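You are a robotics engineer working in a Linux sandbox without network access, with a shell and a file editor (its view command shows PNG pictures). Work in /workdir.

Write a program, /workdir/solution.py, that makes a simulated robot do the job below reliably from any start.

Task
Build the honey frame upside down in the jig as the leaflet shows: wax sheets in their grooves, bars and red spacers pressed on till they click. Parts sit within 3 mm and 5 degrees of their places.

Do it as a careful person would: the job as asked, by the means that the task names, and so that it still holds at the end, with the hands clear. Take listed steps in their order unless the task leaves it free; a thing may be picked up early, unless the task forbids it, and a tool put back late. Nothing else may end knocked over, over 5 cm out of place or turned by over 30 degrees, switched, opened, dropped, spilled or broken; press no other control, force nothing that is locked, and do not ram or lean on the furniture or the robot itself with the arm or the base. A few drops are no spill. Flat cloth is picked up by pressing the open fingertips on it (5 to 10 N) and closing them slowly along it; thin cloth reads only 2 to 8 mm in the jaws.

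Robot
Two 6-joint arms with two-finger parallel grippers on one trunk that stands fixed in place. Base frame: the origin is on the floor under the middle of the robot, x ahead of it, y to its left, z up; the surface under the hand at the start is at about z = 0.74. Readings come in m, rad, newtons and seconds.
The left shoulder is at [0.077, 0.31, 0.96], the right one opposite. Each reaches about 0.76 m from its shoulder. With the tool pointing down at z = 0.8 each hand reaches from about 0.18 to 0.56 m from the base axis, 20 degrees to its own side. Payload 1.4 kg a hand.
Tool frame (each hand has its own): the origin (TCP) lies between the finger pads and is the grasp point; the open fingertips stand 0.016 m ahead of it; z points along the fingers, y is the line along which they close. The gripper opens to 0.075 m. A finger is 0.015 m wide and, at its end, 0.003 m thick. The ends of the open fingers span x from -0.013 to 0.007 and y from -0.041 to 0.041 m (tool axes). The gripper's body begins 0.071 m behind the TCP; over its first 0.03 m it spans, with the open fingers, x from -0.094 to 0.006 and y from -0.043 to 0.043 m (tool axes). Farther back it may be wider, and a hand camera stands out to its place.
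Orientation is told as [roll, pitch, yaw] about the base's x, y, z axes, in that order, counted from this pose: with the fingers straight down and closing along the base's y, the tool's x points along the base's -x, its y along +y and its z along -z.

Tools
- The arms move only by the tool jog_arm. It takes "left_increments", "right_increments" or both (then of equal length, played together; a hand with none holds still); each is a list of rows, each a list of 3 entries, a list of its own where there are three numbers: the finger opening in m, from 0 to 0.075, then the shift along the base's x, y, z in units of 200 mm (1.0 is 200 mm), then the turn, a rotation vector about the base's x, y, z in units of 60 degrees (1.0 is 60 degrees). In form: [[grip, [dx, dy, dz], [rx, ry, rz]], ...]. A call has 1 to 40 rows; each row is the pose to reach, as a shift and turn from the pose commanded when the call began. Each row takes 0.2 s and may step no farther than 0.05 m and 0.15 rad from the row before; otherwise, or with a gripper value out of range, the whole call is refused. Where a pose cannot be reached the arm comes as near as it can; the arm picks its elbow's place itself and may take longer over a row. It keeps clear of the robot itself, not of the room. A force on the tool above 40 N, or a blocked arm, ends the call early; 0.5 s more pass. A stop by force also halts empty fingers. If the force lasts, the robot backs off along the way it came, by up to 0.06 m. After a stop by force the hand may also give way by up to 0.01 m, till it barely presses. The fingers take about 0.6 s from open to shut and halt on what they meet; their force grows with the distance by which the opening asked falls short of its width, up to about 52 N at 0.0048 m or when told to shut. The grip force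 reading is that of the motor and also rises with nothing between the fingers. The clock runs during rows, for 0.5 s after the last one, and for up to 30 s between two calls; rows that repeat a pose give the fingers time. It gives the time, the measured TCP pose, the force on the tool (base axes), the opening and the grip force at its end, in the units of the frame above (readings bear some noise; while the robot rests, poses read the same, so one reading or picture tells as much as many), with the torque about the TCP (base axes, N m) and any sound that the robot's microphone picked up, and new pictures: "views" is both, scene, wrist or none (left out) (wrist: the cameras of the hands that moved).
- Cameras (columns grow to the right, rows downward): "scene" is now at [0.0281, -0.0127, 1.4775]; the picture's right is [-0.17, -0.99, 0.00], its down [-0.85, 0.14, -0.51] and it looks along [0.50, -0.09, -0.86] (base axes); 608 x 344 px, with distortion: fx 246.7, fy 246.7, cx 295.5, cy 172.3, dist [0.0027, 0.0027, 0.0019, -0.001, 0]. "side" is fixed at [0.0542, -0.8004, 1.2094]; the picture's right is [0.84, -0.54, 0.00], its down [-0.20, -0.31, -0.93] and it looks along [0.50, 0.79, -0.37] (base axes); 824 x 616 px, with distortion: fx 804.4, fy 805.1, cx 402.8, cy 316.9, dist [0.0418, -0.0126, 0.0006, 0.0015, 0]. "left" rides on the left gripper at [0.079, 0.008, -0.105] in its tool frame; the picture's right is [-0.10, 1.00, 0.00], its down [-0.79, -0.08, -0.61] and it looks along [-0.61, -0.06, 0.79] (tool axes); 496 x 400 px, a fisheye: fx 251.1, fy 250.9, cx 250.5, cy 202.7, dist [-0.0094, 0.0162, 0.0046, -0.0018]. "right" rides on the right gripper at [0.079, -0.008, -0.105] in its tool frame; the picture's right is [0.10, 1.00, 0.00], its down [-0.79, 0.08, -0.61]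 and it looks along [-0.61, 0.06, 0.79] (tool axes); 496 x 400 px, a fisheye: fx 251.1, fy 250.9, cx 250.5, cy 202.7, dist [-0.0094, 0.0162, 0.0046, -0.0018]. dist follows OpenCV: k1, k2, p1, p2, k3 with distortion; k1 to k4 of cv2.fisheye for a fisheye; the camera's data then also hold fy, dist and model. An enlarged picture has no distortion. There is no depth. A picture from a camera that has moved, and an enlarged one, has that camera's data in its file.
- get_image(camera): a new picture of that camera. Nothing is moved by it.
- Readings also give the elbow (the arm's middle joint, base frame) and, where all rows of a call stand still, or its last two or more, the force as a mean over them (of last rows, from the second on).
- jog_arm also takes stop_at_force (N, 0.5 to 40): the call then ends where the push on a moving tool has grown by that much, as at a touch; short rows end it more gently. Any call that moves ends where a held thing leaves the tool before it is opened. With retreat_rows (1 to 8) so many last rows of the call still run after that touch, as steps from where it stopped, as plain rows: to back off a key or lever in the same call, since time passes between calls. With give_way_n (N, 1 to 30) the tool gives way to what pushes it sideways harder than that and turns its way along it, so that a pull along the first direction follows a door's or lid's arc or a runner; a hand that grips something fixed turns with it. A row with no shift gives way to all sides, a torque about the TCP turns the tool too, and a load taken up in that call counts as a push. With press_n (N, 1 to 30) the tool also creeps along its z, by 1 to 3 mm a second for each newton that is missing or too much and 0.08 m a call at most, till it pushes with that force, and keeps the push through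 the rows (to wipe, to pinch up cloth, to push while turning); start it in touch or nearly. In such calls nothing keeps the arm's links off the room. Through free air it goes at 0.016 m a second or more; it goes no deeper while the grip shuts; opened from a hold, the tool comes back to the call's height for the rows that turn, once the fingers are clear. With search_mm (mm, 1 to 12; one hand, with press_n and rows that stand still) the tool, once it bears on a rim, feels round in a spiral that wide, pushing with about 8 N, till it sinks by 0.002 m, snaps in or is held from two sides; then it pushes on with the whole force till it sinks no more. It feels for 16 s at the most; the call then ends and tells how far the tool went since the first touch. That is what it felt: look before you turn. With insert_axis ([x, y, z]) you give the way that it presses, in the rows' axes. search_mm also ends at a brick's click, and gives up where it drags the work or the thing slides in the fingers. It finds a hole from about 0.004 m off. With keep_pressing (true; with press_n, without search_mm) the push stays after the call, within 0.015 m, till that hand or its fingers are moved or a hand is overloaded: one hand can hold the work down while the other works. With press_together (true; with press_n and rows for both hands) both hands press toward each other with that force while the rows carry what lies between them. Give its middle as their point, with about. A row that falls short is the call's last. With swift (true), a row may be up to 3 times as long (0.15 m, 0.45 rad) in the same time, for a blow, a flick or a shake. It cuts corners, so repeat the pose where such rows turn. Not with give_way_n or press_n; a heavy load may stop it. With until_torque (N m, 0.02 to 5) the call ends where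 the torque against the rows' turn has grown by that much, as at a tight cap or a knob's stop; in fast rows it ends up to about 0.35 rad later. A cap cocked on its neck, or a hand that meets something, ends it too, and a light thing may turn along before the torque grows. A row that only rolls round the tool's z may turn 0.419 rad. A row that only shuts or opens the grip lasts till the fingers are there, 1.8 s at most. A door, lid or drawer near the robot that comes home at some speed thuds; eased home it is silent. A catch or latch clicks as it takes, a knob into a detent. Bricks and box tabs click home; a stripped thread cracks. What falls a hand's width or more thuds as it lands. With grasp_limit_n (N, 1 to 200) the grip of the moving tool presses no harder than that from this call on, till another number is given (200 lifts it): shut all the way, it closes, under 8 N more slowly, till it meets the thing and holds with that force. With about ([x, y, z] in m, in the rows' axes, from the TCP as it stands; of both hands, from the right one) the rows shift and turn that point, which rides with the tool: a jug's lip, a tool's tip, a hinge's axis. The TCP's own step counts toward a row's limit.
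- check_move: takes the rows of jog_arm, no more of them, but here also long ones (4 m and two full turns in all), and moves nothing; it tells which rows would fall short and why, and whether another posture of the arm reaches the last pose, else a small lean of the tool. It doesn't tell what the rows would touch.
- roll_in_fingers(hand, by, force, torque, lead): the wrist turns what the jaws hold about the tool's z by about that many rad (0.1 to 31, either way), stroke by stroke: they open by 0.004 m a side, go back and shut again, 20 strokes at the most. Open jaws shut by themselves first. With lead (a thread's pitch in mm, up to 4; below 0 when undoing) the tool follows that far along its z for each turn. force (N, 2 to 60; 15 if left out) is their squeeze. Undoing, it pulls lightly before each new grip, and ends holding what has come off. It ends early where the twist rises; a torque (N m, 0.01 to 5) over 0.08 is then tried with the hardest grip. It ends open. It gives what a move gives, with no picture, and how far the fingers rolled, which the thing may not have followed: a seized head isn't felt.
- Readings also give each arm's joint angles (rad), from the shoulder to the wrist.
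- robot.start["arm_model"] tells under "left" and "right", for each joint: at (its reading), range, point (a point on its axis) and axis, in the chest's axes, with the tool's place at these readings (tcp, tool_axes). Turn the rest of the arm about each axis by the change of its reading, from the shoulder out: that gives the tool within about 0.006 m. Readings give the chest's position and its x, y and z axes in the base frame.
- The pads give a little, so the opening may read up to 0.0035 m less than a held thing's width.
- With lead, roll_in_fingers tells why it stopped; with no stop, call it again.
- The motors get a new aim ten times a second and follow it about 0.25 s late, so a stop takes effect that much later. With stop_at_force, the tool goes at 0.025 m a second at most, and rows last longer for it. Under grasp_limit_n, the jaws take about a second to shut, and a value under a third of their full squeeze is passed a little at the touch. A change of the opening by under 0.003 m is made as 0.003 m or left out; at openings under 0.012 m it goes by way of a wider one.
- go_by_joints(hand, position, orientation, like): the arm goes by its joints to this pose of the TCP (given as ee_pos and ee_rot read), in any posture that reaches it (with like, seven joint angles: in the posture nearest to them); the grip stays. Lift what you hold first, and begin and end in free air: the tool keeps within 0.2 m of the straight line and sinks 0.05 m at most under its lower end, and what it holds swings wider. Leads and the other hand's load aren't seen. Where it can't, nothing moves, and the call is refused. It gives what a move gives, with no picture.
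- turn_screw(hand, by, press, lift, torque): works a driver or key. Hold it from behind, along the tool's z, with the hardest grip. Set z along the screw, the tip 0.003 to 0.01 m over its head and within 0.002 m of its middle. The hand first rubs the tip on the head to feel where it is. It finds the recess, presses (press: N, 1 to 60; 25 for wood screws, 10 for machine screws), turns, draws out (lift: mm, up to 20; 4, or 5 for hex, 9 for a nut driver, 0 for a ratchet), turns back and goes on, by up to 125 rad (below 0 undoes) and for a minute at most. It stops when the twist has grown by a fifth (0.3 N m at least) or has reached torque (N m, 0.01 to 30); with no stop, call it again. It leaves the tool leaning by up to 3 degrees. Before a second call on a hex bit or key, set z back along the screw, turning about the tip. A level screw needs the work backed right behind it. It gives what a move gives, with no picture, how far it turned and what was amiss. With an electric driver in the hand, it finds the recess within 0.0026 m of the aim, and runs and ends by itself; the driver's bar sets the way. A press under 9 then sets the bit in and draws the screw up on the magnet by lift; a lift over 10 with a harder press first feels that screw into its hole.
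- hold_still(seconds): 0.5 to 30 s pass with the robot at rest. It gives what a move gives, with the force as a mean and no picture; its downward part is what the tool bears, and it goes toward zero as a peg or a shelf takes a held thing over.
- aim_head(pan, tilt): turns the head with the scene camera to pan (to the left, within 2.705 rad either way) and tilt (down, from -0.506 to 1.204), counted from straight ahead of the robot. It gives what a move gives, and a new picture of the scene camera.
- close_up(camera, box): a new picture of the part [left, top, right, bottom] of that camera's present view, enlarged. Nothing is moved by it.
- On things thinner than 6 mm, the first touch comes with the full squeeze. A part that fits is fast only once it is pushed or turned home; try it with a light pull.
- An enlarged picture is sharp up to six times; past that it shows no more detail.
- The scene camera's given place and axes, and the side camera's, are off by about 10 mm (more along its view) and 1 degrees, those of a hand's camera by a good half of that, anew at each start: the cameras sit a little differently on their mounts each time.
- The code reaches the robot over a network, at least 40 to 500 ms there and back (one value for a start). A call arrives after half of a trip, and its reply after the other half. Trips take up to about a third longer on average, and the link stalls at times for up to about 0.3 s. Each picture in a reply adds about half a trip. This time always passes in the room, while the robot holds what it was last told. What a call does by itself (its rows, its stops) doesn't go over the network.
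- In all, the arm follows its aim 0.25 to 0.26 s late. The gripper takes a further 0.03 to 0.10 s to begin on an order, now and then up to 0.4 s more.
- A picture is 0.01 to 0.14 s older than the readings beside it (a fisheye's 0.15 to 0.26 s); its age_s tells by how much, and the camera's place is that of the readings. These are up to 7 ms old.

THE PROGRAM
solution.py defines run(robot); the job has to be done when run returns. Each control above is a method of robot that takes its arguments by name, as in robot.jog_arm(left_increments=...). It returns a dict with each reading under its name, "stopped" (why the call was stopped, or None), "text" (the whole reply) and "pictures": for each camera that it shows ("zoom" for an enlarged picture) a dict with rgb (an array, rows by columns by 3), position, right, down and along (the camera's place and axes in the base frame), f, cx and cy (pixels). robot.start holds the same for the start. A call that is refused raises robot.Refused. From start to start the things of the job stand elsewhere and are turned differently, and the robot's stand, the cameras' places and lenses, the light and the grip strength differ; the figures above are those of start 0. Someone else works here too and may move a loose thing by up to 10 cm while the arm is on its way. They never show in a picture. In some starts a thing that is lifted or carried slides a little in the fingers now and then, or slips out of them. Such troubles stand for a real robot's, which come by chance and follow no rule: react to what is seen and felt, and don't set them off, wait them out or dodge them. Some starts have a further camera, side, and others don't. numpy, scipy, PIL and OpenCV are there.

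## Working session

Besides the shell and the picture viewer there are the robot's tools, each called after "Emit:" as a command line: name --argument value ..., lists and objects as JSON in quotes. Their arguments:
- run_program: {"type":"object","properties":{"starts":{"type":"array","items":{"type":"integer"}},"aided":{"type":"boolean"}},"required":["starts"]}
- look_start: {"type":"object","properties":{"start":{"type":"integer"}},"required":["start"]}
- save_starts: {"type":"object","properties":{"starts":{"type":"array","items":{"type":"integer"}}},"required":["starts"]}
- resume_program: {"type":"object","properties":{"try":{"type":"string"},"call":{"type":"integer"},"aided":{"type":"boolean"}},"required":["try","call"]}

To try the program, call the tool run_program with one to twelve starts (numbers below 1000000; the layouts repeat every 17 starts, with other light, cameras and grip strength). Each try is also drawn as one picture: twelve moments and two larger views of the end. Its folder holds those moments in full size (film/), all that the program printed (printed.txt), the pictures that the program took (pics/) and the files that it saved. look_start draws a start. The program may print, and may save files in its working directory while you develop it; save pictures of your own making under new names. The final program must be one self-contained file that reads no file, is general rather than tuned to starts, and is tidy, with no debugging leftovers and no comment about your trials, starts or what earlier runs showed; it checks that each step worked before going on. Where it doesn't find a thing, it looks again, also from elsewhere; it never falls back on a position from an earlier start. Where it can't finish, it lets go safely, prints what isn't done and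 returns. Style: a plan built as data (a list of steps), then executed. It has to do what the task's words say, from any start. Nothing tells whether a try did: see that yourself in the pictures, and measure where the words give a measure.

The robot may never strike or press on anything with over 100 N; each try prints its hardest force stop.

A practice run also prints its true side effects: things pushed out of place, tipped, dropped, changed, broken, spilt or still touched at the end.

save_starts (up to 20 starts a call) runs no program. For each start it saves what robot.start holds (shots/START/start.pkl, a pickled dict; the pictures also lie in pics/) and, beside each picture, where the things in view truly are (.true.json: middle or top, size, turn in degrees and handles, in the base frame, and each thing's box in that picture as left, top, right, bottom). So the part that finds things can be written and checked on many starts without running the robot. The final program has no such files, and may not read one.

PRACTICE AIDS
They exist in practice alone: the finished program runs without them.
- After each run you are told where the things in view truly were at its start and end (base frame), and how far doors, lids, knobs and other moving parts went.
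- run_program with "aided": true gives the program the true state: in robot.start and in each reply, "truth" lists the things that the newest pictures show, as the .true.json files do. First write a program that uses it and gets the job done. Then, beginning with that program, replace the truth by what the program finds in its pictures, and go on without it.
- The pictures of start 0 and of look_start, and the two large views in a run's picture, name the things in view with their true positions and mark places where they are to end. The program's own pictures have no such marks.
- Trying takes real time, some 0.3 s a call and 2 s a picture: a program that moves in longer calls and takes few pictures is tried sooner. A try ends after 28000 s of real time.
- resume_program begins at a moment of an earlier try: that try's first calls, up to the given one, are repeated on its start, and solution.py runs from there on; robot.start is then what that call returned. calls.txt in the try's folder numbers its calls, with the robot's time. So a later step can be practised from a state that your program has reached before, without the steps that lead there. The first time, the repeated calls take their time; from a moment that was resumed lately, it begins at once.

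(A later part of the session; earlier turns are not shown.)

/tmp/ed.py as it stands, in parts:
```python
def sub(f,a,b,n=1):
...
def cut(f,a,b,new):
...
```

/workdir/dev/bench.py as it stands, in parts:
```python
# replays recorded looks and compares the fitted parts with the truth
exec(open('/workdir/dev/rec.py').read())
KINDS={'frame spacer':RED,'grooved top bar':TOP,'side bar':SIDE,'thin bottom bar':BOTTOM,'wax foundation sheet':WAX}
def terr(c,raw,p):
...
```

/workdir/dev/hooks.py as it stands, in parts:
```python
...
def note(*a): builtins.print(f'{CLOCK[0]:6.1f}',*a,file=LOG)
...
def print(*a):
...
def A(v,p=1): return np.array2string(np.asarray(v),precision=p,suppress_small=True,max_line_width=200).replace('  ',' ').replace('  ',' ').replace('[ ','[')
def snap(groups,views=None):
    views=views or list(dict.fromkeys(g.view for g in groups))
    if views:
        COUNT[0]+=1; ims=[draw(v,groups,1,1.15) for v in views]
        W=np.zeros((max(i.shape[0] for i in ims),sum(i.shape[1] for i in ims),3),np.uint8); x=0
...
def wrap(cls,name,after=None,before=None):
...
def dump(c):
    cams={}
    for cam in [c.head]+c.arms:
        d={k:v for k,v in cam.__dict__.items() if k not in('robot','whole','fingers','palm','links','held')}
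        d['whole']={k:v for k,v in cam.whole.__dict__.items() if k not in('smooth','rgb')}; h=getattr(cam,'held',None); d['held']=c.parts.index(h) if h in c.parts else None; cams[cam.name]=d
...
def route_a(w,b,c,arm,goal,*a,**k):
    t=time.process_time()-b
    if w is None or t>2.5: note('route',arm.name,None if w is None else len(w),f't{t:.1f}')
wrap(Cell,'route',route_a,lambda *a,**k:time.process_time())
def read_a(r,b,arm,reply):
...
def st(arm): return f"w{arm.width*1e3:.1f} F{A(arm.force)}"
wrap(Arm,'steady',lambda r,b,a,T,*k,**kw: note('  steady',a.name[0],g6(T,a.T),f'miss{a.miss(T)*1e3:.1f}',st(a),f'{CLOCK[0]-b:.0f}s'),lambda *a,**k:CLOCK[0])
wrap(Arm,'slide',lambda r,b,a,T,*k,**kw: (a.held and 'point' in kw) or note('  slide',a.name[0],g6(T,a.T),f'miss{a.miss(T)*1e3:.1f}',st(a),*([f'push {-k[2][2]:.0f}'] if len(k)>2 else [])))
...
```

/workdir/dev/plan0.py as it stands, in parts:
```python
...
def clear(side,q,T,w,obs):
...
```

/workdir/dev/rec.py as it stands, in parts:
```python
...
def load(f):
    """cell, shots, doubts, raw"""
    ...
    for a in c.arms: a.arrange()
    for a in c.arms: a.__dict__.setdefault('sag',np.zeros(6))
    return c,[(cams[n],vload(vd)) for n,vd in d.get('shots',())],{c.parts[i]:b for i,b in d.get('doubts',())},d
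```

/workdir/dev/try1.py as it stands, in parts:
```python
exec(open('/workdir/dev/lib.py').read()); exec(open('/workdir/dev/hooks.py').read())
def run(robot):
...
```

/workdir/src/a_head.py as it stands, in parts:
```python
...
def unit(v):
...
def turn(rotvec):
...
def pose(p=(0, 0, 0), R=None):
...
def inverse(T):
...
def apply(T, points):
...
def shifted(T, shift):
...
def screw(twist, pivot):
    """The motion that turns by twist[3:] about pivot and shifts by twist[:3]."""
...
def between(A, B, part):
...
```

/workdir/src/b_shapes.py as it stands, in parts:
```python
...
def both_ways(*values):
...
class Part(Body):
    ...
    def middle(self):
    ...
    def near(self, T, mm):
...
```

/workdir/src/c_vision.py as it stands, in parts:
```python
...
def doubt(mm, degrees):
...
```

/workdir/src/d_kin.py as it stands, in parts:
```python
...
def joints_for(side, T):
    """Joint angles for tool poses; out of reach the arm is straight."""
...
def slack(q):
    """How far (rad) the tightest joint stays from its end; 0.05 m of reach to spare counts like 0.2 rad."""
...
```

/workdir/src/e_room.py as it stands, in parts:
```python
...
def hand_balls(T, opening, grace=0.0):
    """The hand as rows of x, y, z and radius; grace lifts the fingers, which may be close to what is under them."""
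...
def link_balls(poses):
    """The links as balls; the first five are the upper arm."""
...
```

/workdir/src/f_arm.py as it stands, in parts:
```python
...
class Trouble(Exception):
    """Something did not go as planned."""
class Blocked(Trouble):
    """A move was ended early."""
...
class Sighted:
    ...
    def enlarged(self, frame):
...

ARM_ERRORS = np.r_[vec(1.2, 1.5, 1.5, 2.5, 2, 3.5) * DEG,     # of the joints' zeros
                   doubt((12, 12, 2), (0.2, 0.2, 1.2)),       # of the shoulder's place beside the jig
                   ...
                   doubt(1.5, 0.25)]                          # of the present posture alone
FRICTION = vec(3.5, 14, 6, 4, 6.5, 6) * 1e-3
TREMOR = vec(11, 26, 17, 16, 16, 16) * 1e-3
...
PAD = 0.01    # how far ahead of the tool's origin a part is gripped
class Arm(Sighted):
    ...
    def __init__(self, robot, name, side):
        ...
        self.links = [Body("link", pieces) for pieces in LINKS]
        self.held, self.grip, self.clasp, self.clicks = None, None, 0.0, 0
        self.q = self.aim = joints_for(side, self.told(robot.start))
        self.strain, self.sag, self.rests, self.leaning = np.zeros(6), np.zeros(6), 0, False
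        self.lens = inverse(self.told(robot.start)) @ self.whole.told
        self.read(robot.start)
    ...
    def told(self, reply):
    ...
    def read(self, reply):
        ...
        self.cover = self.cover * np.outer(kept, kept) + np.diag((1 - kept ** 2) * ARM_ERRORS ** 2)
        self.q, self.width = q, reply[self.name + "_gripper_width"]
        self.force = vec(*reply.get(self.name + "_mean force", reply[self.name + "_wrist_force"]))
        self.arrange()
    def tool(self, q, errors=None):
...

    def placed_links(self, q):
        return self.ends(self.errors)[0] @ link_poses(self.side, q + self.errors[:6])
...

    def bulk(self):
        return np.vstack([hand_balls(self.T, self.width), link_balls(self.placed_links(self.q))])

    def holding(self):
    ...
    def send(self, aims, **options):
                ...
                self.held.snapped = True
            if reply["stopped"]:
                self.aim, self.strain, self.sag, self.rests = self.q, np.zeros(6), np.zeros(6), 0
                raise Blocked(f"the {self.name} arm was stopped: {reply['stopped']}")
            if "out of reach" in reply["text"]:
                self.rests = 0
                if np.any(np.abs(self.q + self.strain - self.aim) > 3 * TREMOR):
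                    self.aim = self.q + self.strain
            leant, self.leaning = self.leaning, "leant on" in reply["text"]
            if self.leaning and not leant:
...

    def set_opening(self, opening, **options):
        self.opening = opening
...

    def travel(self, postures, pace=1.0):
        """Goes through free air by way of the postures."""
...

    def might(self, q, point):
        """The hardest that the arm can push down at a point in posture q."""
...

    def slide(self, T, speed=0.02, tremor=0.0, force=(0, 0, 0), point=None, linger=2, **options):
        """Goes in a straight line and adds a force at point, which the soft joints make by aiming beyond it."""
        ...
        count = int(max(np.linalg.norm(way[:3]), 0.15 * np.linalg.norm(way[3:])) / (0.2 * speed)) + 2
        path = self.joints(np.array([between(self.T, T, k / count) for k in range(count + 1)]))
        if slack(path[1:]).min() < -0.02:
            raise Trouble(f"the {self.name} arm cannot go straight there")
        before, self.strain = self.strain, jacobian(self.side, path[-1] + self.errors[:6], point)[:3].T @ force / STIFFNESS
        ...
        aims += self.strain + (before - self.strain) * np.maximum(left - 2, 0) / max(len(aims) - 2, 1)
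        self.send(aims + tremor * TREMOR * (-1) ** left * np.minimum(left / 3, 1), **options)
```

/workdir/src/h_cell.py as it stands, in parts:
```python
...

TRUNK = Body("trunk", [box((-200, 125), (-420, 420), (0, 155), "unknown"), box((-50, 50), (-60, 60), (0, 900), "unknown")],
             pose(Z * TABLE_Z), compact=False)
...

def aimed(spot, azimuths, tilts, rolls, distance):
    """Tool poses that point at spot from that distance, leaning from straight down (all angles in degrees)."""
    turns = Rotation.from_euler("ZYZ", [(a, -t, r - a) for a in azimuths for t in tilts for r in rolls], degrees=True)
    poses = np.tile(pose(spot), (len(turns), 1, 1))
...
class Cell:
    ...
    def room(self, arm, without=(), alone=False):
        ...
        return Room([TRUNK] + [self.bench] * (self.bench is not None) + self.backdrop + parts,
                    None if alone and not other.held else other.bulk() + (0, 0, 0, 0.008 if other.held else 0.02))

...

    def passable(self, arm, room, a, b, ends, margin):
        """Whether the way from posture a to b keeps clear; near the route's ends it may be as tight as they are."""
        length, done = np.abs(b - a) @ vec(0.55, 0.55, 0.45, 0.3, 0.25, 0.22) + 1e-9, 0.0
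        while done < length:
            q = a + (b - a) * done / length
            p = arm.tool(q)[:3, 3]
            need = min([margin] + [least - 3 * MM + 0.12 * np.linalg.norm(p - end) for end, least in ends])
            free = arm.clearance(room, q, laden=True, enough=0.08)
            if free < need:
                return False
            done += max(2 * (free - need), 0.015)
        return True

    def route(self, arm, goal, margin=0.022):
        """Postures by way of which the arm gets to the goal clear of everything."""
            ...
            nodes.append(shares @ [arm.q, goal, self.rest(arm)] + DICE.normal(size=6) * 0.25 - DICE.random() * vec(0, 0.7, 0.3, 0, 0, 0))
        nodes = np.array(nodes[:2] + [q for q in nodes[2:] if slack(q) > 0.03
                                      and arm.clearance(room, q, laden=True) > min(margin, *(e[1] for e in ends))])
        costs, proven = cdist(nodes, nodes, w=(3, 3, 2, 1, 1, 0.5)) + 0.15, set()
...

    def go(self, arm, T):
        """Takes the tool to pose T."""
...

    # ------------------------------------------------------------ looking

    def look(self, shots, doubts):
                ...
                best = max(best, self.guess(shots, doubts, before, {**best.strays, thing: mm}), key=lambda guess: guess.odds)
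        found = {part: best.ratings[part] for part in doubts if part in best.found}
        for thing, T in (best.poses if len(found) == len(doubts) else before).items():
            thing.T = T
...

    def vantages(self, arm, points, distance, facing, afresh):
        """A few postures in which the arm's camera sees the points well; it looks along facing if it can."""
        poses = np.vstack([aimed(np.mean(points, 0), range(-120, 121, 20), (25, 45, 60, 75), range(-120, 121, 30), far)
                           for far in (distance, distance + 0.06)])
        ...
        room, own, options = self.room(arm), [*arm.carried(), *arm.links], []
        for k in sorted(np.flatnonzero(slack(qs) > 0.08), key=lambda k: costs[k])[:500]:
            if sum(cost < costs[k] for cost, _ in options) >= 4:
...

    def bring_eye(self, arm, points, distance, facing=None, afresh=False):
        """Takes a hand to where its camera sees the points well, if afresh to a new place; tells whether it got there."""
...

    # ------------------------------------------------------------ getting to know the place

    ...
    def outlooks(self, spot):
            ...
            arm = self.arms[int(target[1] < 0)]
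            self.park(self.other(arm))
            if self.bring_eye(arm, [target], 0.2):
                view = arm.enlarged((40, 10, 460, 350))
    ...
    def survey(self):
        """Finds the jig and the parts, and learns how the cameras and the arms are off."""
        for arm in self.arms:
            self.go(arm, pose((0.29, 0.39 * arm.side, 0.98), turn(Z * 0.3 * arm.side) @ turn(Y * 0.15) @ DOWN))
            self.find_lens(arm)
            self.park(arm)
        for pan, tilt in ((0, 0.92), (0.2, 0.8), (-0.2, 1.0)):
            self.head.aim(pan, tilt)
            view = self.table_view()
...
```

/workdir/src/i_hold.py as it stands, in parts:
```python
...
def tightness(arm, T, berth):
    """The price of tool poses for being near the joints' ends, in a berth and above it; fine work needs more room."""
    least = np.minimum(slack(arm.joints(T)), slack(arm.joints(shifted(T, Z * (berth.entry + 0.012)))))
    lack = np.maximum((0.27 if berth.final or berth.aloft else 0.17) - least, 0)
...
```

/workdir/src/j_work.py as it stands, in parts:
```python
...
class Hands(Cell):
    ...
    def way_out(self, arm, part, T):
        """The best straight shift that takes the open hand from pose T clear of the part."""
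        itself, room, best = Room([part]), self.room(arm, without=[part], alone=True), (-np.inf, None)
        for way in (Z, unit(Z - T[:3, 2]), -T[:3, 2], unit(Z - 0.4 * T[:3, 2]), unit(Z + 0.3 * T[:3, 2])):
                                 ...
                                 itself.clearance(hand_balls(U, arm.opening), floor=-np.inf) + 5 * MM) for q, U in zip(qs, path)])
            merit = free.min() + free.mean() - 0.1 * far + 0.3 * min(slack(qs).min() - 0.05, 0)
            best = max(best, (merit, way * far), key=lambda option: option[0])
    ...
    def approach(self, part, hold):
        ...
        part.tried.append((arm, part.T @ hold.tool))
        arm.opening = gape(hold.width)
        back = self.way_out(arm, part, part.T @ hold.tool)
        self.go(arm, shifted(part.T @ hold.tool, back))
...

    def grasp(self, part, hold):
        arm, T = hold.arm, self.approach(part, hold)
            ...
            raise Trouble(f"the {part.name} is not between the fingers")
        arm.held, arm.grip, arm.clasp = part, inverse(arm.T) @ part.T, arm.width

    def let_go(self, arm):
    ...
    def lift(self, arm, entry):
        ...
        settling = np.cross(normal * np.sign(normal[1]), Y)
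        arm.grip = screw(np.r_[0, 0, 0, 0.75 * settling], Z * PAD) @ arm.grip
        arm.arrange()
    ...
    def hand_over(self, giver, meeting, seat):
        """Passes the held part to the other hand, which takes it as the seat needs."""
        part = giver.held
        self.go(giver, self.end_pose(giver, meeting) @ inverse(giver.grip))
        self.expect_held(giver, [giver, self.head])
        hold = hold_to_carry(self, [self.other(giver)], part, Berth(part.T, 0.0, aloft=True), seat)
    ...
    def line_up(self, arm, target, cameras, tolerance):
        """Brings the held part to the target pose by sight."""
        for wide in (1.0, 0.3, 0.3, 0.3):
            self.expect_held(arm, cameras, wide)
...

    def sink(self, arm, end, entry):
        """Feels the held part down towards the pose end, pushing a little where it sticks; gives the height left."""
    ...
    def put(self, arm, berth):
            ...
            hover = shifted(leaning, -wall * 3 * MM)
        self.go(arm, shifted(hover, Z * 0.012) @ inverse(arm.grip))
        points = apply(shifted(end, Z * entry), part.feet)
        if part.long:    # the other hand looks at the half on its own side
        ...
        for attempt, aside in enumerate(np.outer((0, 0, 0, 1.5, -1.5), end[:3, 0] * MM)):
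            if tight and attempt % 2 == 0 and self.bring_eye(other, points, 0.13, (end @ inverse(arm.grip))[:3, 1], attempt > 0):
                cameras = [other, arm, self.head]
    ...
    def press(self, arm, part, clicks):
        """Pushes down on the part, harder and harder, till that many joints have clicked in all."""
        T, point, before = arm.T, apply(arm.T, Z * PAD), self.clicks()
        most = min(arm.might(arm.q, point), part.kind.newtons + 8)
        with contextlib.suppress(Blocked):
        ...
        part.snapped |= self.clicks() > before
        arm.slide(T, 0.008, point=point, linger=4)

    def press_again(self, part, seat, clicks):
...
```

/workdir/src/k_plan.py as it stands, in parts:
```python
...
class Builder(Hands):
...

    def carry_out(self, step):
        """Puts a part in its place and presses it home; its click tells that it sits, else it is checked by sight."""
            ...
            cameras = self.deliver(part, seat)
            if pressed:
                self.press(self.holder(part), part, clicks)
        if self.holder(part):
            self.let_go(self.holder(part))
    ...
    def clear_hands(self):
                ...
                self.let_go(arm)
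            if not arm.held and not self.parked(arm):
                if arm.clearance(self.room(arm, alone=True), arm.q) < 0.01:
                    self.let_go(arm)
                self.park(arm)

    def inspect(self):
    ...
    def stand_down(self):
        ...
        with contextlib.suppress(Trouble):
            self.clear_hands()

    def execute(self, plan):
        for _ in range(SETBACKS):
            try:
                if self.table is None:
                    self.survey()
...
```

```bash
cd /workdir; cat > /tmp/e2.py <<'E'
exec(open('/tmp/ed.py').read())
F='src/f_arm.py'
cut(F,'ARM_ERRORS = ','FRICTION = ','''ARM_ERRORS = np.r_[vec(1, 1, 1, 3.2, 2.2, 3.5) * DEG,         # of the joints' zeros
                   doubt((16, 12, 2), (0.2, 0.2, 1.2)),       # of the shoulder's place beside the jig
                   doubt(1, 0.4),                             # of the gripper on the wrist
                   doubt(1.5, 0.25)]                          # of the present posture alone
''')
sub(F,'''        self.held, self.grip, self.clasp, self.clicks = None, None, 0.0, 0
        self.q = self.aim = joints_for(side, self.told(robot.start))
        self.strain, self.sag, self.rests, self.leaning = np.zeros(6), np.zeros(6), 0, False
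''','''        self.held, self.clasp, self.clicks, self.leaning = None, 0.0, 0, False
        self.grip = self.first_grip = None    # the held part's pose in the tool's frame, now and as it was taken up
        self.q = self.aim = joints_for(side, self.told(robot.start))
        self.strain, self.sag = np.zeros(6), np.zeros(6)    # how far the aim leads the joints, to push and against their weight
''')
sub(F,'''        self.q, self.width = q, reply[self.name + "_gripper_width"]
''','''        self.reply, self.q, self.width = reply, q, reply[self.name + "_gripper_width"]
''')
sub(F,'''    def placed_links(self, q):''','''    def slack(self, T):
        """How far the joints stay from their ends at tool poses, both as they read and as they truly are."""
        return np.minimum(slack(self.joints(T)), slack(joints_for(self.side, T)))

    def placed_links(self, q):''')
sub(F,'''    def bulk(self):
        return np.vstack([hand_balls(self.T, self.width), link_balls(self.placed_links(self.q))])
''','''    def bulk(self, q):
        return np.vstack([hand_balls(self.tool(q), self.width), link_balls(self.placed_links(q))])
''')
cut(F,'''            if reply["stopped"]:''','''            leant, self.leaning''','''            if reply["stopped"]:
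                self.aim, self.strain = self.q, np.zeros(6)
                raise Blocked(f"the {self.name} arm was stopped: {reply['stopped']}")
            if "out of reach" in reply["text"]:
                self.aim_here()
                raise Blocked(f"the {self.name} arm fell short")
''')
sub(F,'''    def set_opening(self''','''    def aim_here(self):
        """Has the motors aim at where the arm is, so that their aim is known."""
        self.aim, self.strain = self.q, np.zeros(6)
        position, orientation, like = (list(self.reply[self.name + key]) for key in ("_ee_pos", "_ee_rot", "_joint angles"))
        with contextlib.suppress(self.robot.Refused):
            self.read(self.robot.go_by_joints(hand=self.name, position=position, orientation=orientation, like=like))

    def set_opening(self''')
cut(F,'''    def travel(self''','''    def might(self''','''    def travel(self, postures):
        """Goes through free air by way of the postures, and halts for a moment in each."""
        aims, start, self.strain, self.sag = [], self.aim, np.zeros(6), 0.6 * self.sag
        for end in postures:
            count = int(np.linalg.norm((end - start) * (1.6, 1.6, 1.3, 1, 1, 1)) / (0.07 if self.held else 0.1)) + 2
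            lead = self.sag + FRICTION * np.tanh((end - start) / 0.03)
            aims += [start + (end - start) * (0.5 - 0.5 * np.cos(np.pi * min(k / count, 1))) + lead for k in range(1, count + 2)]
            start = end
        self.send(aims)

    def steady(self, T, tolerance=1.2 * MM, tries=3, height=0.3):
        """Comes to rest at a near pose; a fading tremor frees the joints from their friction."""
        q, self.strain = self.joints(T), np.zeros(6)
        for _ in range(tries):
            self.send([q + self.sag + TREMOR * (-1) ** k * max(1 - k / 14, 0) for k in range(15)])
            self.sag = np.clip(self.sag + 0.6 * (q - self.q), -TREMOR, TREMOR)
            if self.miss(T, height) < tolerance:
                break

    def withdraw(self, shift):
        """Moves straight off by at least that shift; where the arm falls short, it aims farther."""
        goal = aim = shifted(self.T, shift)
        for _ in range(3):
            self.slide(aim, 0.025, tremor=0.6, linger=3, anyhow=True)
            aim = shifted(aim, (goal - self.T)[:3, 3])
            if (goal - self.T)[:3, 3] @ unit(shift) < 5 * MM or self.slack(aim) < 0:
                break

''')
sub(F,'point=None, linger=2, **options):','point=None, linger=2, anyhow=False):')
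sub(F,'''        path = self.joints(np.array([between(self.T, T, k / count) for k in range(count + 1)]))
        if slack(path[1:]).min() < -0.02:
''','''        poses = np.array([between(self.T, T, k / count) for k in range(count + 1)])
        path, slacks = self.joints(poses), self.slack(poses)
        if slacks.min() < min(slacks[0], 0) - 0.03 and not anyhow:
''')
sub(F,'np.minimum(left / 3, 1), **options)','np.minimum(left / 3, 1))')

F='src/h_cell.py'
sub(F,'box((-200, 125), (-420, 420), (0, 155), "unknown")','box((-200, 160), (-420, 420), (0, 190), "unknown")')
sub(F,'''

def aimed(''','''ROOMY = 0.028    # the room that a hand needs around it where it sets out or arrives by a long move


def aimed(''')
sub(F,'other.bulk() + (0','other.bulk(other.q) + (0')
cut(F,'''    def passable(self''','''    def route(self''','''    def passable(self, arm, room, a, b, ends, margin):
        """Whether the way from posture a to b keeps clear; near the route's ends it may be as tight as they are."""
        length, done = np.abs(b - a) @ vec(0.55, 0.55, 0.45, 0.3, 0.25, 0.22) + 1e-9, 0.0
        while done < length:
            q = a + (b - a) * done / length
            p = arm.tool(q)[:3, 3]
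            need = min([margin] + [least - 3 * MM + 6 * margin * np.linalg.norm(p - end) for end, least in ends])
            free = arm.clearance(room, q, laden=True, enough=0.1)
            if free < need:
                return False
            done += max(1.3 * (free - need), 0.5 * need, 0.008)
        return True

''')
sub(F,'def route(self, arm, goal, margin=0.022):','def route(self, arm, goal, margin):')
sub(F,'''if slack(q) > 0.03
''','''if min(slack(q), arm.slack(arm.tool(q))) > 0.03
''')
cut(F,'''    def go(self, arm, T):''','''    # ------------------------------------------------------------ looking''','''    def stand_off(self, arm, T):
        """The straight shift that takes the hand, and what it holds, from pose T to where there is most room."""
        room = self.room(arm)
        first = arm.clearance(room, arm.joints(T), laden=True, enough=ROOMY)
        ways = [Z, unit(Z - T[:3, 2]), -T[:3, 2], *unit(Z + both_ways(0.7 * X, 0.7 * Y))]
        best = first, np.zeros(3)
        for way in ways[:1] if arm.held and first < 4 * MM else ways:
            for far in np.arange(0.01, 0.17, 0.01):
                if ROOMY - 0.1 * far < best[0] or arm.slack(shifted(T, way * far)) < 0.02:
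                    break
                free = arm.clearance(room, arm.joints(shifted(T, way * far)), laden=True, enough=ROOMY)
                if first > 0 and free < 0.75 * first - MM:
                    break
                best = max(best, (free - 0.1 * far, way * far), key=lambda option: option[0])
        return best[1]

    def assume(self, arm, *postures):
        """Takes the arm to the first of the postures to which there is a roomy way; tells whether it got there."""
        shift = self.stand_off(arm, arm.T)
        if shift.any():
            arm.withdraw(shift)
        for margin, goal in itertools.product((0.035, 0.025, 0.025, 0.015), postures):
            way = self.route(arm, goal, margin)
            if way is not None:
                arm.travel(way)
                return True
        return False

    def go_near(self, arm, T):
        """Takes the tool to pose T or, where that is close to things, to a straight way off from it."""
        self.make_way(arm)
        if arm.slack(T) < 0 or not self.assume(arm, arm.joints(shifted(T, self.stand_off(arm, T)))):
            raise Trouble(f"there is no clear way for the {arm.name} arm")

    @staticmethod
    def rest(arm):
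        return joints_for(arm.side, pose((0.27, 0.37 * arm.side, 1.01), turn(Z * 0.32 * arm.side) @ turn(Y * -0.25) @ DOWN))

    def parked(self, arm):
        return np.abs(arm.q - self.rest(arm)).max() < 0.1

    def park(self, arm):
        if not arm.held and not self.parked(arm):
            self.assume(arm, self.rest(arm))

    def make_way(self, arm):
        self.park(self.other(arm))

''')
sub(F,'''        found = {part: best.ratings[part] for part in doubts''','''        for arm in self.arms:
            if best.ratings.get(arm.held, 1) < 0.45:
                anew = self.guess(shots, doubts, {**before, arm.held: arm.T @ arm.first_grip}, {**best.strays, arm.held: 3})
                best = max(best, anew, key=lambda guess: guess.odds)
        found = {part: best.ratings[part] for part in doubts''') if False else None
cut(F,'''    def vantages(self''','''        poses = np.vstack([aimed''','''    def vantages(self, arm, points, distance, facing, afresh, stroke):
        """A few postures in which the arm's camera sees the points well; it looks along facing if it can.

        They leave room for the other arm's stroke, a list of its postures.
        """
''')
sub(F,'''        for k in sorted(np.flatnonzero(slack(qs) > 0.08)''','''        room.balls = np.vstack([room.balls] + [self.other(arm).bulk(q) + (0, 0, 0, 0.008) for q in stroke])
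        for k in sorted(np.flatnonzero(arm.slack(poses) > 0.08)''')
cut(F,'''    def bring_eye(self''','''    # ------------------------------------------------------------ getting''','''    def bring_eye(self, arm, points, distance, facing=None, afresh=False, stroke=()):
        """Takes a hand to where its camera sees the points well, if afresh to a new place; tells whether it got there."""
        return self.assume(arm, *self.vantages(arm, points, distance, facing, afresh, stroke))

''')
sub(F,'''            self.park(self.other(arm))
            if self.bring_eye(arm, [target]''','''            self.make_way(arm)
            if self.bring_eye(arm, [target]''')
sub(F,'''            self.go(arm, pose((0.29, 0.39 * arm.side, 0.98), turn(Z * 0.3 * arm.side) @ turn(Y * 0.15) @ DOWN))
            self.find_lens(arm)
''','''            arm.aim_here()
        for arm in self.arms:
            self.go_near(arm, pose((0.29, 0.39 * arm.side, 0.98), turn(Z * 0.3 * arm.side) @ turn(Y * 0.15) @ DOWN))
            self.find_lens(arm)
''')
# a held part that fits badly is also tried as it was taken up
cut(F,'''        found = {part: best.ratings[part] for part in doubts''','''        for thing, T in (best.poses''','''        for arm in self.arms:
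            if best.ratings.get(arm.held, 1) < 0.45:
                anew = self.guess(shots, doubts, {**before, arm.held: arm.T @ arm.first_grip}, {**best.strays, arm.held: 3})
                best = max(best, anew, key=lambda guess: guess.odds)
        found = {part: best.ratings[part] for part in doubts if part in best.found}
''')

F='src/i_hold.py'
sub(F,'np.minimum(slack(arm.joints(T)), slack(arm.joints(shifted(T, Z * (berth.entry + 0.012)))))','np.minimum(arm.slack(T), arm.slack(shifted(T, Z * (berth.entry + 0.012))))')

F='src/j_work.py'
sub(F,'self.room(arm, without=[part], alone=True), (-np.inf, None)','self.room(arm, without=[part]), (-np.inf, None)')
sub(F,'0.3 * min(slack(qs).min() - 0.05, 0)','0.3 * min(arm.slack(path).min() - 0.05, 0)')
cut(F,'''        arm.opening = gape(hold.width)
        back =''','''    def grasp(self''','''        self.make_way(arm)
        arm.opening = gape(hold.width)
        back = self.way_out(arm, part, part.T @ hold.tool)
        planned = shifted(part.T @ hold.tool, back)
        self.go_near(arm, planned)
        for mm in (3, 1, 1, 1):
            if self.expect(part, [arm, self.head], self.doubt_about(part, mm)) < 0.45 and part.kind is RED and not part.seated:
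                self.find(part, arm, arm.enlarged((90, 40, 410, 330)), [part.T])
            hover = shifted(part.T @ hold.tool, back)
            if np.linalg.norm(gap(planned, hover) / doubt(25, 20)) > 1:
                raise Trouble(f"the {part.name} has been moved")
            miss = arm.miss(hover, 0.6)
            if miss > 0.012:
                arm.slide(hover, 0.04, tremor=0.5, linger=3)
            elif miss > 3 * MM:
                arm.steady(hover, 3 * MM, 2)
            if miss < 8 * MM:
                break
        return part.T @ hold.tool

''')
sub(F,'''        arm.held, arm.grip, arm.clasp = part, inverse(arm.T) @ part.T, arm.width
''','''        arm.held, arm.clasp = part, arm.width
        arm.grip = arm.first_grip = inverse(arm.T) @ part.T
''')
sub(F,'''        arm.grip = screw(np.r_[0, 0, 0, 0.75''','''        arm.grip = arm.first_grip = screw(np.r_[0, 0, 0, 0.75''')
sub(F,'''        part = giver.held
        self.go(giver, self.end_pose(giver, meeting) @ inverse(giver.grip))
''','''        part, T = giver.held, self.end_pose(giver, meeting) @ inverse(giver.grip)
        self.go_near(giver, T)
        giver.slide(T, 0.04)
''')
cut(F,'''        for wide in (1.0, 0.3, 0.3, 0.3):''','''    def sink(self''','''        for wide in (1.0, 0.5, 0.3, 0.3, 0.3):
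            self.expect_held(arm, cameras, wide)
            T = target @ inverse(arm.grip)
            miss = arm.miss(T)
            if miss < tolerance:
                break
            if arm.miss(T, 1) > 0.022:
                arm.slide(shifted(T, Z * 0.01), 0.03, tremor=0.5, linger=3)
            else:
                arm.steady(T, tolerance)
            if miss < 2 * tolerance and wide < 1:
                break

''')
sub(F,'''        self.go(arm, shifted(hover, Z * 0.012) @ inverse(arm.grip))
''','''        self.go_near(arm, shifted(hover, Z * 0.012) @ inverse(arm.grip))
        stroke = [arm.joints(between(hover, end, share) @ inverse(arm.grip)) for share in (0, 0.5, 1)]
''')
sub(F,'''            if tight and attempt % 2 == 0 and self.bring_eye(other, points, 0.13, (end @ inverse(arm.grip))[:3, 1], attempt > 0):''',
'''            if tight and attempt % 2 == 0 and self.bring_eye(other, points, 0.13, arm.T[:3, 1], attempt > 0, stroke):''')
sub(F,'''        T, point, before = arm.T, apply(arm.T, Z * PAD), self.clicks()
''','''        self.make_way(arm)
        T, point, before = arm.T, apply(arm.T, Z * PAD), self.clicks()
''')
sub(F,'''        arm.slide(T, 0.008, point=point, linger=4)
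''','''        arm.slide(shifted(T, -Z * 4 * MM), 0.008, point=point, linger=4, anyhow=True)    # a hand that rose again would undo it
''')

F='src/k_plan.py'
sub(F,'''            if pressed:
                self.press(self.holder(part), part, clicks)
''','''            if pressed:
                self.press_home(self.holder(part), seat, clicks)
''')
sub(F,'''    def carry_out(self, step):''','''    def press_home(self, arm, seat, clicks):
        """Presses the held part; if it gives no click and is seen to be astray, it is lifted again."""
        self.press(arm, arm.held, clicks)
        if not arm.held.snapped:
            self.expect_held(arm, [arm, self.head])
            if not arm.held.near(seat.T, 9):
                arm.withdraw(Z * seat.entry)
                raise Trouble(f"the {arm.held.name} has not gone into its place")

    def carry_out(self, step):''')
sub(F,'''            if not arm.held and not self.parked(arm):
                if arm.clearance(self.room(arm, alone=True), arm.q) < 0.01:
                    self.let_go(arm)
                self.park(arm)
''','''            if not arm.held and arm.clearance(self.room(arm, alone=True), arm.q) < 0.008 and not self.parked(arm):
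                self.let_go(arm)
        for arm in self.arms * 2:
            self.park(arm)

    def fallen(self):
        """Whether the joined side bars are gone from their places, as the head and then the free hands see it."""
        bars = {part: part.T for part in self.done.values() if part.kind is SIDE and part.snapped}
        for camera in [self.head] + [arm for arm in self.arms if bars and not arm.held]:
            if camera is self.head or self.bring_eye(camera, [bar.middle() for bar in bars], 0.2):
                for bar, T in bars.items():
                    rating, bar.T = self.watch(bar, [camera], doubt(1, 0.5)), T
                    if rating:
                        return False
        return bool(bars)
''')
sub(F,'''                self.clear_hands()
                if not any(arm.held''','''                self.clear_hands()
                if self.fallen():
                    print("the frame has fallen out of the jig")
                    self.done.clear()
                    break
                if not any(arm.held''')

F='dev/hooks.py'
sub(F,"f'miss{a.miss(T)*1e3:.1f}',st(a),f'{CLOCK[0]-b:.0f}s')","f'miss{a.miss(T)*1e3:.1f}',st(a),'sag',A(a.sag*1e3,0),f'{CLOCK[0]-b:.0f}s')")
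sub(F,"if w is None or t>2.5: note('route',arm.name,None if w is None else len(w),f't{t:.1f}')","if w is None or t>2.5: note('route',arm.name,None if w is None else len(w),*a,f't{t:.1f}')")
sub(F,"wrap(Cell,'route'","wrap(Cell,'stand_off',lambda s,b,c,arm,T: s.any() and note('  off',arm.name[0],'start' if T is arm.T else 'goal',A(s*1e3,0),*[f'{arm.clearance(c.room(arm),arm.joints(U),laden=True)*1e3:.0f}' for U in (T,shifted(T,s))]))\nwrap(Arm,'aim_here',lambda r,b,a: note('aim_here',a.name[0],A((a.q-a.aim)*1e3,0)))\nwrap(Cell,'route'")
sub(F,"if k not in('robot','whole',","if k not in('robot','reply','whole',")
sub('dev/rec.py',"    for a in c.arms: a.__dict__.setdefault('sag',np.zeros(6))","    for a in c.arms: a.first_grip=a.grip if a.first_grip is None else a.first_grip")
E
python3 /tmp/e2.py; grep -n 'self\.go(\|\.bulk()\|slack(' src/*.py | cut -c1-170; cat > /tmp/t4.py <<'E'
exec(open('/workdir/dev/bench.py').read().split("if __name__")[0])
g=load('/workdir/runs/028_start43/v027.pkl')[0].arms[0].grip
for v in ('v028','v029','v032'):
    c,sh,db,raw=load(f'/workdir/runs/028_start43/{v}.pkl'); c.arms[0].first_grip=g
    r=c.look(sh,db); print(r.values(),terr(c,raw,list(db)[0]))
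E
python3 /tmp/t4.py
```

```text
src/d_kin.py:64:def slack(q):
src/f_arm.py:137:    def slack(self, T):
src/f_arm.py:139:        return np.minimum(slack(self.joints(T)), slack(joints_for(self.side, T)))
src/f_arm.py:254:            if (goal - self.T)[:3, 3] @ unit(shift) < 5 * MM or self.slack(aim) < 0:
src/f_arm.py:266:        path, slacks = self.joints(poses), self.slack(poses)
src/h_cell.py:100:        nodes = np.array(nodes[:2] + [q for q in nodes[2:] if min(slack(q), arm.slack(arm.tool(q))) > 0.03
src/h_cell.py:127:                if ROOMY - 0.1 * far < best[0] or arm.slack(shifted(T, way * far)) < 0.02:
src/h_cell.py:150:        if arm.slack(T) < 0 or not self.assume(arm, arm.joints(shifted(T, self.stand_off(arm, T)))):
src/h_cell.py:257:        for k in sorted(np.flatnonzero(arm.slack(poses) > 0.08), key=lambda k: costs[k])[:500]:
src/i_hold.py:88:    least = np.minimum(arm.slack(T), arm.slack(shifted(T, Z * (berth.entry + 0.012))))
src/j_work.py:33:            merit = free.min() + free.mean() - 0.1 * far + 0.3 * min(arm.slack(path).min() - 0.05, 0)
dict_values([np.float64(0.555040092590655)]) [-0.   -0.03  0.4  -1.04  0.09]
dict_values([np.float64(0.6001202032101892)]) [ 0.19  0.6  -0.35 -0.15 -0.27]
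dict_values([np.float64(0.6483864576418303)]) [ 0.22  0.82  0.63 -0.38  0.73]
```

```bash
cd /workdir; (python3 dev/study2.py "range(9)" 0 1 2 3 4 5 6 7 8 > /tmp/s1.txt 2>&1 &  python3 dev/study2.py "range(9)" 9 10 11 12 13 14 15 16 > /tmp/s2.txt 2>&1; wait); cat /tmp/s1.txt /tmp/s2.txt | sed -E 's/@\[[-0-9,]*\]//g' | cut -c1-330
```

```text
0 -0.03 r0.8w22t33k15s0.62 | l1.5w9t80s0.19 | l0.5w9t25s0.19 | l0.2w9t15s0.38 | r0.2w2t65s0.46 | r0.1w2t50s0.48 | r0.8w10t32k11s0.48 | l0.4w37t50s0.54 | l0.2w20t25>(-90,-60,30)r0.3w37t35s0.48 20s
1 -0.08 r0.1w22t40s0.47 | r1.8w9t80s0.20 | l1.3w9t45s0.30 | l0.2w9t15s0.30 | r0.1w2t60s0.48 | r0.2w2t55s0.48 | r0.8w10t45k6s0.48 | l0.8w37t50s0.55 | l0.0w20t25>(-90,0,30)r0.3w37t35s0.42 24s
2 0.02 l0.1w22t35s0.43 | l1.3w9t65s0.26 | l0.3w9t25s0.29 | l0.2w22t10s0.40 | r0.7w2t60s0.32 | r0.1w2t50s0.47 | l0.9w10t32k11s0.46 | l0.3w37t35s0.49 | l0.0w37t10>(-90,-60,30)r0.3w37t35s0.50 13s
3 -0.03 r0.2w22t40s0.47 | l1.5w9t80s0.19 | l0.5w9t25s0.19 | l0.2w9t15s0.38 | r0.2w2t65s0.46 | r0.1w2t50s0.48 | r0.8w10t32k11s0.48 | l0.4w37t50s0.54 | l0.9w20t50>(-90,-120,0)r0.3w37t35s0.48 38s
4 -0.03 r0.4w22t35s0.44 | l1.5w9t80s0.19 | l0.5w9t25s0.19 | l0.2w9t15s0.38 | r0.2w2t65s0.46 | r0.1w2t50s0.48 | r0.8w10t32k11s0.47 | l0.9w37t30s0.02 | r0.9w37t30s0.46 10s
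5 0.07 l0.1w22t25s0.42 | l1.3w9t50s0.28 | l0.2w9t20s0.31 | l0.2w22t15s0.45 | r0.4w2t35>(-104,-161,44,air30)l0.2w2t80s0.47 | r0.2w2t50s0.42 | l0.8w10t36k11s0.52 | l0.5w37t50s0.23 | l0.0w37t15>(-90,-120,30)r0.7w37t30s0.33 37s
6 -0.03 l1.7w22t42k24s0.84 | l1.5w9t80s0.19 | l0.5w9t25s0.19 | l0.2w9t15s0.38 | r0.2w2t65s0.46 | r0.1w2t50s0.48 | r1.2w10t33k15s0.57 | l0.4w37t50s0.54 | l0.0w37t20>(-90,-60,30)r0.3w37t35s0.48 28s
7 0.02 l1.4w22t44k21s0.68 | l1.3w9t65s0.26 | l0.3w9t25s0.29 | l0.2w22t10s0.40 | r0.7w2t60s0.32 | r0.1w2t50s0.47 | r0.5w10t30s0.30 | l0.4w37t50s0.41 | l0.0w37t15>(-90,60,60)r0.3w37t35s0.50 19s
8 0.02 l0.1w22t20s0.31 | l1.3w9t65s0.26 | l0.3w9t25s0.29 | l0.2w22t10s0.40 | r0.7w2t60s0.32 | r0.1w2t50s0.47 | r0.5w10t30s0.30 | l0.3w37t35s0.49 | l0.4w37t45>(-90,-240,0)r0.4w37t30s0.47 21s
9 -0.03 r0.1w22t15s0.28 | l1.5w9t80s0.19 | l0.5w9t25s0.19 | l0.2w9t15s0.38 | r0.2w2t65s0.46 | r0.1w2t50s0.48 | l0.5w10t30s0.29 | l0.7w37t30s0.44 | l0.6w37t40>(-90,-180,0)r0.4w37t30s0.49 31s
10 -0.08 r0.1w22t5s0.29 | r1.8w9t80s0.20 | l1.3w9t45s0.30 | l0.2w9t15s0.30 | r0.1w2t60s0.48 | r0.2w2t55s0.48 | r0.4w10t30s0.31 | l1.2w37t25s0.07 | l0.2w37t35>(-90,-120,0)r0.3w37t35s0.42 28s
11 -0.13 r0.1w22t20s0.37 | r1.4w9t70s0.32 | r1.1w22t80s0.13 | l0.3w9t20s0.30 | r0.1w2t55s0.49 | r1.1w2t20s0.37 | r0.6w10t27k11s0.50 | l1.3w37t50s0.53 | l0.0w20t35>(-90,60,0)r0.4w37t30s0.43 22s
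12 -0.03 r0.1w22t40s0.47 | l1.5w9t80s0.19 | l0.5w9t25s0.19 | l0.2w9t15s0.38 | r0.2w2t65s0.46 | r0.1w2t50s0.48 | r0.8w10t32k11s0.48 | l0.4w37t30s0.44 | l0.0w37t25>(-90,-120,30)r0.3w37t35s0.48 14s
13 -0.03 r0.1w22t40s0.47 | l1.5w9t80s0.19 | l0.5w9t25s0.19 | l0.2w9t15s0.38 | r0.2w2t65s0.46 | r0.1w2t50s0.48 | r0.8w10t32k11s0.48 | l0.4w37t30s0.44 | l0.0w37t15>(-90,-60,60)r0.3w37t35s0.48 14s
14 -0.08 r0.1w22t5s0.29 | r1.8w9t80s0.20 | l1.3w9t45s0.30 | l0.2w9t15s0.30 | r0.1w2t60s0.48 | r0.2w2t55s0.48 | r0.4w10t30s0.31 | l0.8w37t50s0.55 | l0.0w37t10>(-90,0,30)r0.3w37t35s0.42 21s
15 0.07 l0.1w22t30s0.45 | l1.3w9t50s0.28 | l0.2w9t20s0.31 | l0.2w22t15s0.45 | r0.4w2t35>(-104,-161,44,air30)l0.2w2t80s0.47 | r0.2w2t50s0.42 | l0.7w10t36k11s0.52 | l0.3w37t35s0.43 | l0.2w37t35>(-90,-300,30)r0.7w37t30s0.33 44s
16 -0.03 r0.1w22t40s0.47 | l1.5w9t80s0.19 | l0.5w9t25s0.19 | l0.2w9t15s0.38 | r0.2w2t65s0.46 | r0.1w2t50s0.48 | r1.2w10t36k11s0.54 | l0.4w37t50s0.54 | l0.0w37t25>(-90,-120,30)r0.3w37t35s0.48 19s
```

Emit:
run_program --starts '[35,40,44,43,37,38]' --aided true

```text
start 35: the program ran to its end; ended at 2377 s after 949 calls; force stops 0; side effects: none; picture: runs/032_start35/film.png
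truly, at the start (base frame, m): grooved top bar middle [0.556, -0.136, 0.748], turned -86.0 degrees; wax foundation sheet middle [0.451, -0.435, 0.804], turned -90.0 degrees; wax foundation sheet middle [0.509, -0.435, 0.804], turned -90.0 degrees; side bar middle [0.54, 0.305, 0.816], turned -90.0 degrees; side bar middle [0.54, 0.255, 0.816], turned -90.0 degrees; side bar middle [0.54, 0.205, 0.816], turned -90.0 degrees; thin bottom bar middle [0.653, -0.107, 0.745], turned -103.0 degrees; frame spacer middle [0.62, 0.275, 0.747], turned 95.0 degrees; frame spacer middle [0.296, 0.083, 0.747], turned -70.0 degrees
truly, at the end (base frame, m): grooved top bar middle [0.468, -0.08, 0.776], turned -89.0 degrees; wax foundation sheet middle [0.53, 0.008, 0.765], turned 91.0 degrees; wax foundation sheet middle [0.532, -0.166, 0.765], turned 91.0 degrees; side bar middle [0.527, 0.094, 0.766], turned -89.0 degrees; side bar middle [0.53, -0.08, 0.766], turned -89.0 degrees; side bar middle [0.532, -0.253, 0.766], turned -89.0 degrees; thin bottom bar middle [0.594, -0.079, 0.756], turned -89.0 degrees; frame spacer middle [0.62, 0.275, 0.747], turned 95.0 degrees; frame spacer middle [0.29, 0.086, 0.747], turned -71.0 degrees
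102 setback: the right arm was stopped: stopped in row 6 (right hand): the held thing left the tool; the commanded pose is 
1798 setback: the left arm was stopped: stopped in row 23 (left hand): the arm was blocked; the commanded pose is now the me
2279 setback: the spacer does not go in
2305 the frame has fallen out of the jig
2377 NOT DONE: lay the top bar in the jig, groove up
2377 NOT DONE: press on the right side bar
2377 NOT DONE: press on the middle side bar
2377 NOT DONE: press on the left side bar
2377 NOT DONE: slide the left wax sheet into its grooves
2377 NOT DONE: slide the right wax sheet into its grooves
2377 NOT DONE: press on the bottom bar
2377 NOT DONE: press on the left spacer
2377 NOT DONE: press on the right spacer

start 40: the program ran to its end; ended at 1233 s after 539 calls; force stops 0; side effects: none; picture: runs/032_start40/film.png
truly, at the start (base frame, m): grooved top bar middle [0.682, 0.026, 0.748], turned 91.0 degrees; wax foundation sheet middle [0.451, -0.385, 0.804], turned -90.0 degrees; wax foundation sheet middle [0.509, -0.385, 0.804], turned -90.0 degrees; side bar middle [0.54, 0.355, 0.816], turned -90.0 degrees; side bar middle [0.54, 0.305, 0.816], turned -90.0 degrees; side bar middle [0.54, 0.255, 0.816], turned -90.0 degrees; thin bottom bar middle [0.632, -0.049, 0.745], turned -89.0 degrees; frame spacer middle [0.577, 0.169, 0.747], turned 157.0 degrees; frame spacer middle [0.395, 0.005, 0.747], turned -5.0 degrees
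truly, at the end (base frame, m): grooved top bar middle [0.465, -0.03, 0.768], turned 90.0 degrees; wax foundation sheet middle [0.465, 0.056, 0.83], turned 90.0 degrees; wax foundation sheet middle [0.466, -0.116, 0.83], turned 90.0 degrees; side bar middle [0.465, 0.144, 0.83], turned -90.0 degrees; side bar middle [0.465, -0.03, 0.83], turned 90.0 degrees; side bar middle [0.466, -0.203, 0.83], turned -89.0 degrees; thin bottom bar middle [0.465, -0.03, 0.895], turned -90.0 degrees; frame spacer middle [0.466, -0.22, 0.768], turned -90.0 degrees; frame spacer middle [0.465, 0.161, 0.768], turned -91.0 degrees

start 44: the program ran to its end; ended at 1102 s after 478 calls; force stops 0; side effects: none; picture: runs/032_start44/film.png
truly, at the start (base frame, m): grooved top bar middle [0.343, -0.098, 0.748], turned 94.0 degrees; wax foundation sheet middle [0.451, -0.435, 0.804], turned -90.0 degrees; wax foundation sheet middle [0.509, -0.435, 0.804], turned -90.0 degrees; side bar middle [0.54, 0.305, 0.816], turned -90.0 degrees; side bar middle [0.54, 0.255, 0.816], turned -90.0 degrees; side bar middle [0.54, 0.205, 0.816], turned -90.0 degrees; thin bottom bar middle [0.555, -0.092, 0.745], turned -86.0 degrees; frame spacer middle [0.581, 0.114, 0.747], turned 82.0 degrees; frame spacer middle [0.637, 0.159, 0.747], turned -156.0 degrees
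truly, at the end (base frame, m): grooved top bar middle [0.465, -0.08, 0.768], turned 90.0 degrees; wax foundation sheet middle [0.464, 0.007, 0.83], turned 90.0 degrees; wax foundation sheet middle [0.465, -0.167, 0.83], turned 90.0 degrees; side bar middle [0.464, 0.094, 0.83], turned -90.0 degrees; side bar middle [0.465, -0.08, 0.83], turned -90.0 degrees; side bar middle [0.465, -0.253, 0.83], turned -90.0 degrees; thin bottom bar middle [0.465, -0.08, 0.895], turned -90.0 degrees; frame spacer middle [0.464, 0.111, 0.768], turned 91.0 degrees; frame spacer middle [0.465, -0.27, 0.768], turned 89.0 degrees

start 43: the program ran to its end; ended at 1091 s after 470 calls; force stops 0; side effects: none; picture: runs/032_start43/film.png
truly, at the start (base frame, m): grooved top bar middle [0.325, 0.024, 0.748], turned 97.0 degrees; wax foundation sheet middle [0.451, -0.385, 0.804], turned -90.0 degrees; wax foundation sheet middle [0.509, -0.385, 0.804], turned -90.0 degrees; side bar middle [0.54, 0.355, 0.816], turned -90.0 degrees; side bar middle [0.54, 0.305, 0.816], turned -90.0 degrees; side bar middle [0.54, 0.255, 0.816], turned -90.0 degrees; thin bottom bar middle [0.585, -0.047, 0.752], turned -72.0 degrees; frame spacer middle [0.709, 0.253, 0.747], turned -9.0 degrees; frame spacer middle [0.59, 0.174, 0.747], turned -118.0 degrees
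truly, at the end (base frame, m): grooved top bar middle [0.465, -0.03, 0.768], turned 90.0 degrees; wax foundation sheet middle [0.465, 0.056, 0.83], turned 90.0 degrees; wax foundation sheet middle [0.465, -0.117, 0.83], turned 90.0 degrees; side bar middle [0.464, 0.144, 0.83], turned -90.0 degrees; side bar middle [0.465, -0.03, 0.83], turned -90.0 degrees; side bar middle [0.465, -0.203, 0.83], turned -90.0 degrees; thin bottom bar middle [0.465, -0.03, 0.895], turned -90.0 degrees; frame spacer middle [0.465, -0.22, 0.768], turned -91.0 degrees; frame spacer middle [0.464, 0.161, 0.768], turned 90.0 degrees

start 37: the program ran to its end; ended at 1334 s after 561 calls; force stops 0; side effects: none; picture: runs/032_start37/film.png
truly, at the start (base frame, m): grooved top bar middle [0.557, -0.016, 0.748], turned -89.0 degrees; wax foundation sheet middle [0.451, -0.385, 0.804], turned -90.0 degrees; wax foundation sheet middle [0.509, -0.385, 0.804], turned -90.0 degrees; side bar middle [0.54, 0.355, 0.816], turned -90.0 degrees; side bar middle [0.54, 0.305, 0.816], turned -90.0 degrees; side bar middle [0.54, 0.255, 0.816], turned -90.0 degrees; thin bottom bar middle [0.606, -0.028, 0.755], turned -90.0 degrees; frame spacer middle [0.708, 0.239, 0.747], turned 55.0 degrees; frame spacer middle [0.524, 0.411, 0.747], turned -75.0 degrees
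truly, at the end (base frame, m): grooved top bar middle [0.465, -0.029, 0.768], turned -90.0 degrees; wax foundation sheet middle [0.466, 0.057, 0.83], turned 90.0 degrees; wax foundation sheet middle [0.465, -0.117, 0.83], turned 90.0 degrees; side bar middle [0.466, 0.144, 0.83], turned -91.0 degrees; side bar middle [0.465, -0.029, 0.83], turned -91.0 degrees; side bar middle [0.465, -0.203, 0.83], turned -90.0 degrees; thin bottom bar middle [0.465, -0.029, 0.895], turned -90.0 degrees; frame spacer middle [0.465, -0.22, 0.768], turned 92.0 degrees; frame spacer middle [0.465, 0.161, 0.768], turned -91.0 degrees

start 38: the program ran to its end; ended at 1101 s after 484 calls; force stops 0; side effects: none; picture: runs/032_start38/film.png
truly, at the start (base frame, m): grooved top bar middle [0.528, -0.006, 0.748], turned -90.0 degrees; wax foundation sheet middle [0.451, -0.385, 0.804], turned -90.0 degrees; wax foundation sheet middle [0.509, -0.385, 0.804], turned -90.0 degrees; side bar middle [0.54, 0.355, 0.816], turned -90.0 degrees; side bar middle [0.54, 0.305, 0.816], turned -90.0 degrees; side bar middle [0.54, 0.255, 0.816], turned -90.0 degrees; thin bottom bar middle [0.607, -0.049, 0.755], turned -92.0 degrees; frame spacer middle [0.262, 0.22, 0.747], turned -15.0 degrees; frame spacer middle [0.333, 0.132, 0.747], turned -41.0 degrees
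truly, at the end (base frame, m): grooved top bar middle [0.465, -0.03, 0.771], turned -89.0 degrees; wax foundation sheet middle [0.451, -0.385, 0.804], turned -90.0 degrees; wax foundation sheet middle [0.509, -0.385, 0.804], turned -90.0 degrees; side bar middle [0.541, 0.355, 0.816], turned -90.0 degrees; side bar middle [0.403, -0.031, 0.771], turned -89.0 degrees; side bar middle [0.406, -0.205, 0.771], turned -89.0 degrees; thin bottom bar middle [0.607, -0.049, 0.755], turned -92.0 degrees; frame spacer middle [0.262, 0.22, 0.747], turned -15.0 degrees; frame spacer middle [0.333, 0.132, 0.747], turned -41.0 degrees
739 setback: the side bar does not go in
992 setback: the side bar does not go in
1012 the frame has fallen out of the jig
1101 NOT DONE: lay the top bar in the jig, groove up
1101 NOT DONE: press on the right side bar
1101 NOT DONE: press on the middle side bar
1101 NOT DONE: press on the left side bar
1101 NOT DONE: slide the left wax sheet into its grooves
1101 NOT DONE: slide the right wax sheet into its grooves
1101 NOT DONE: press on the bottom bar
1101 NOT DONE: press on the left spacer
1101 NOT DONE: press on the right spacer
```

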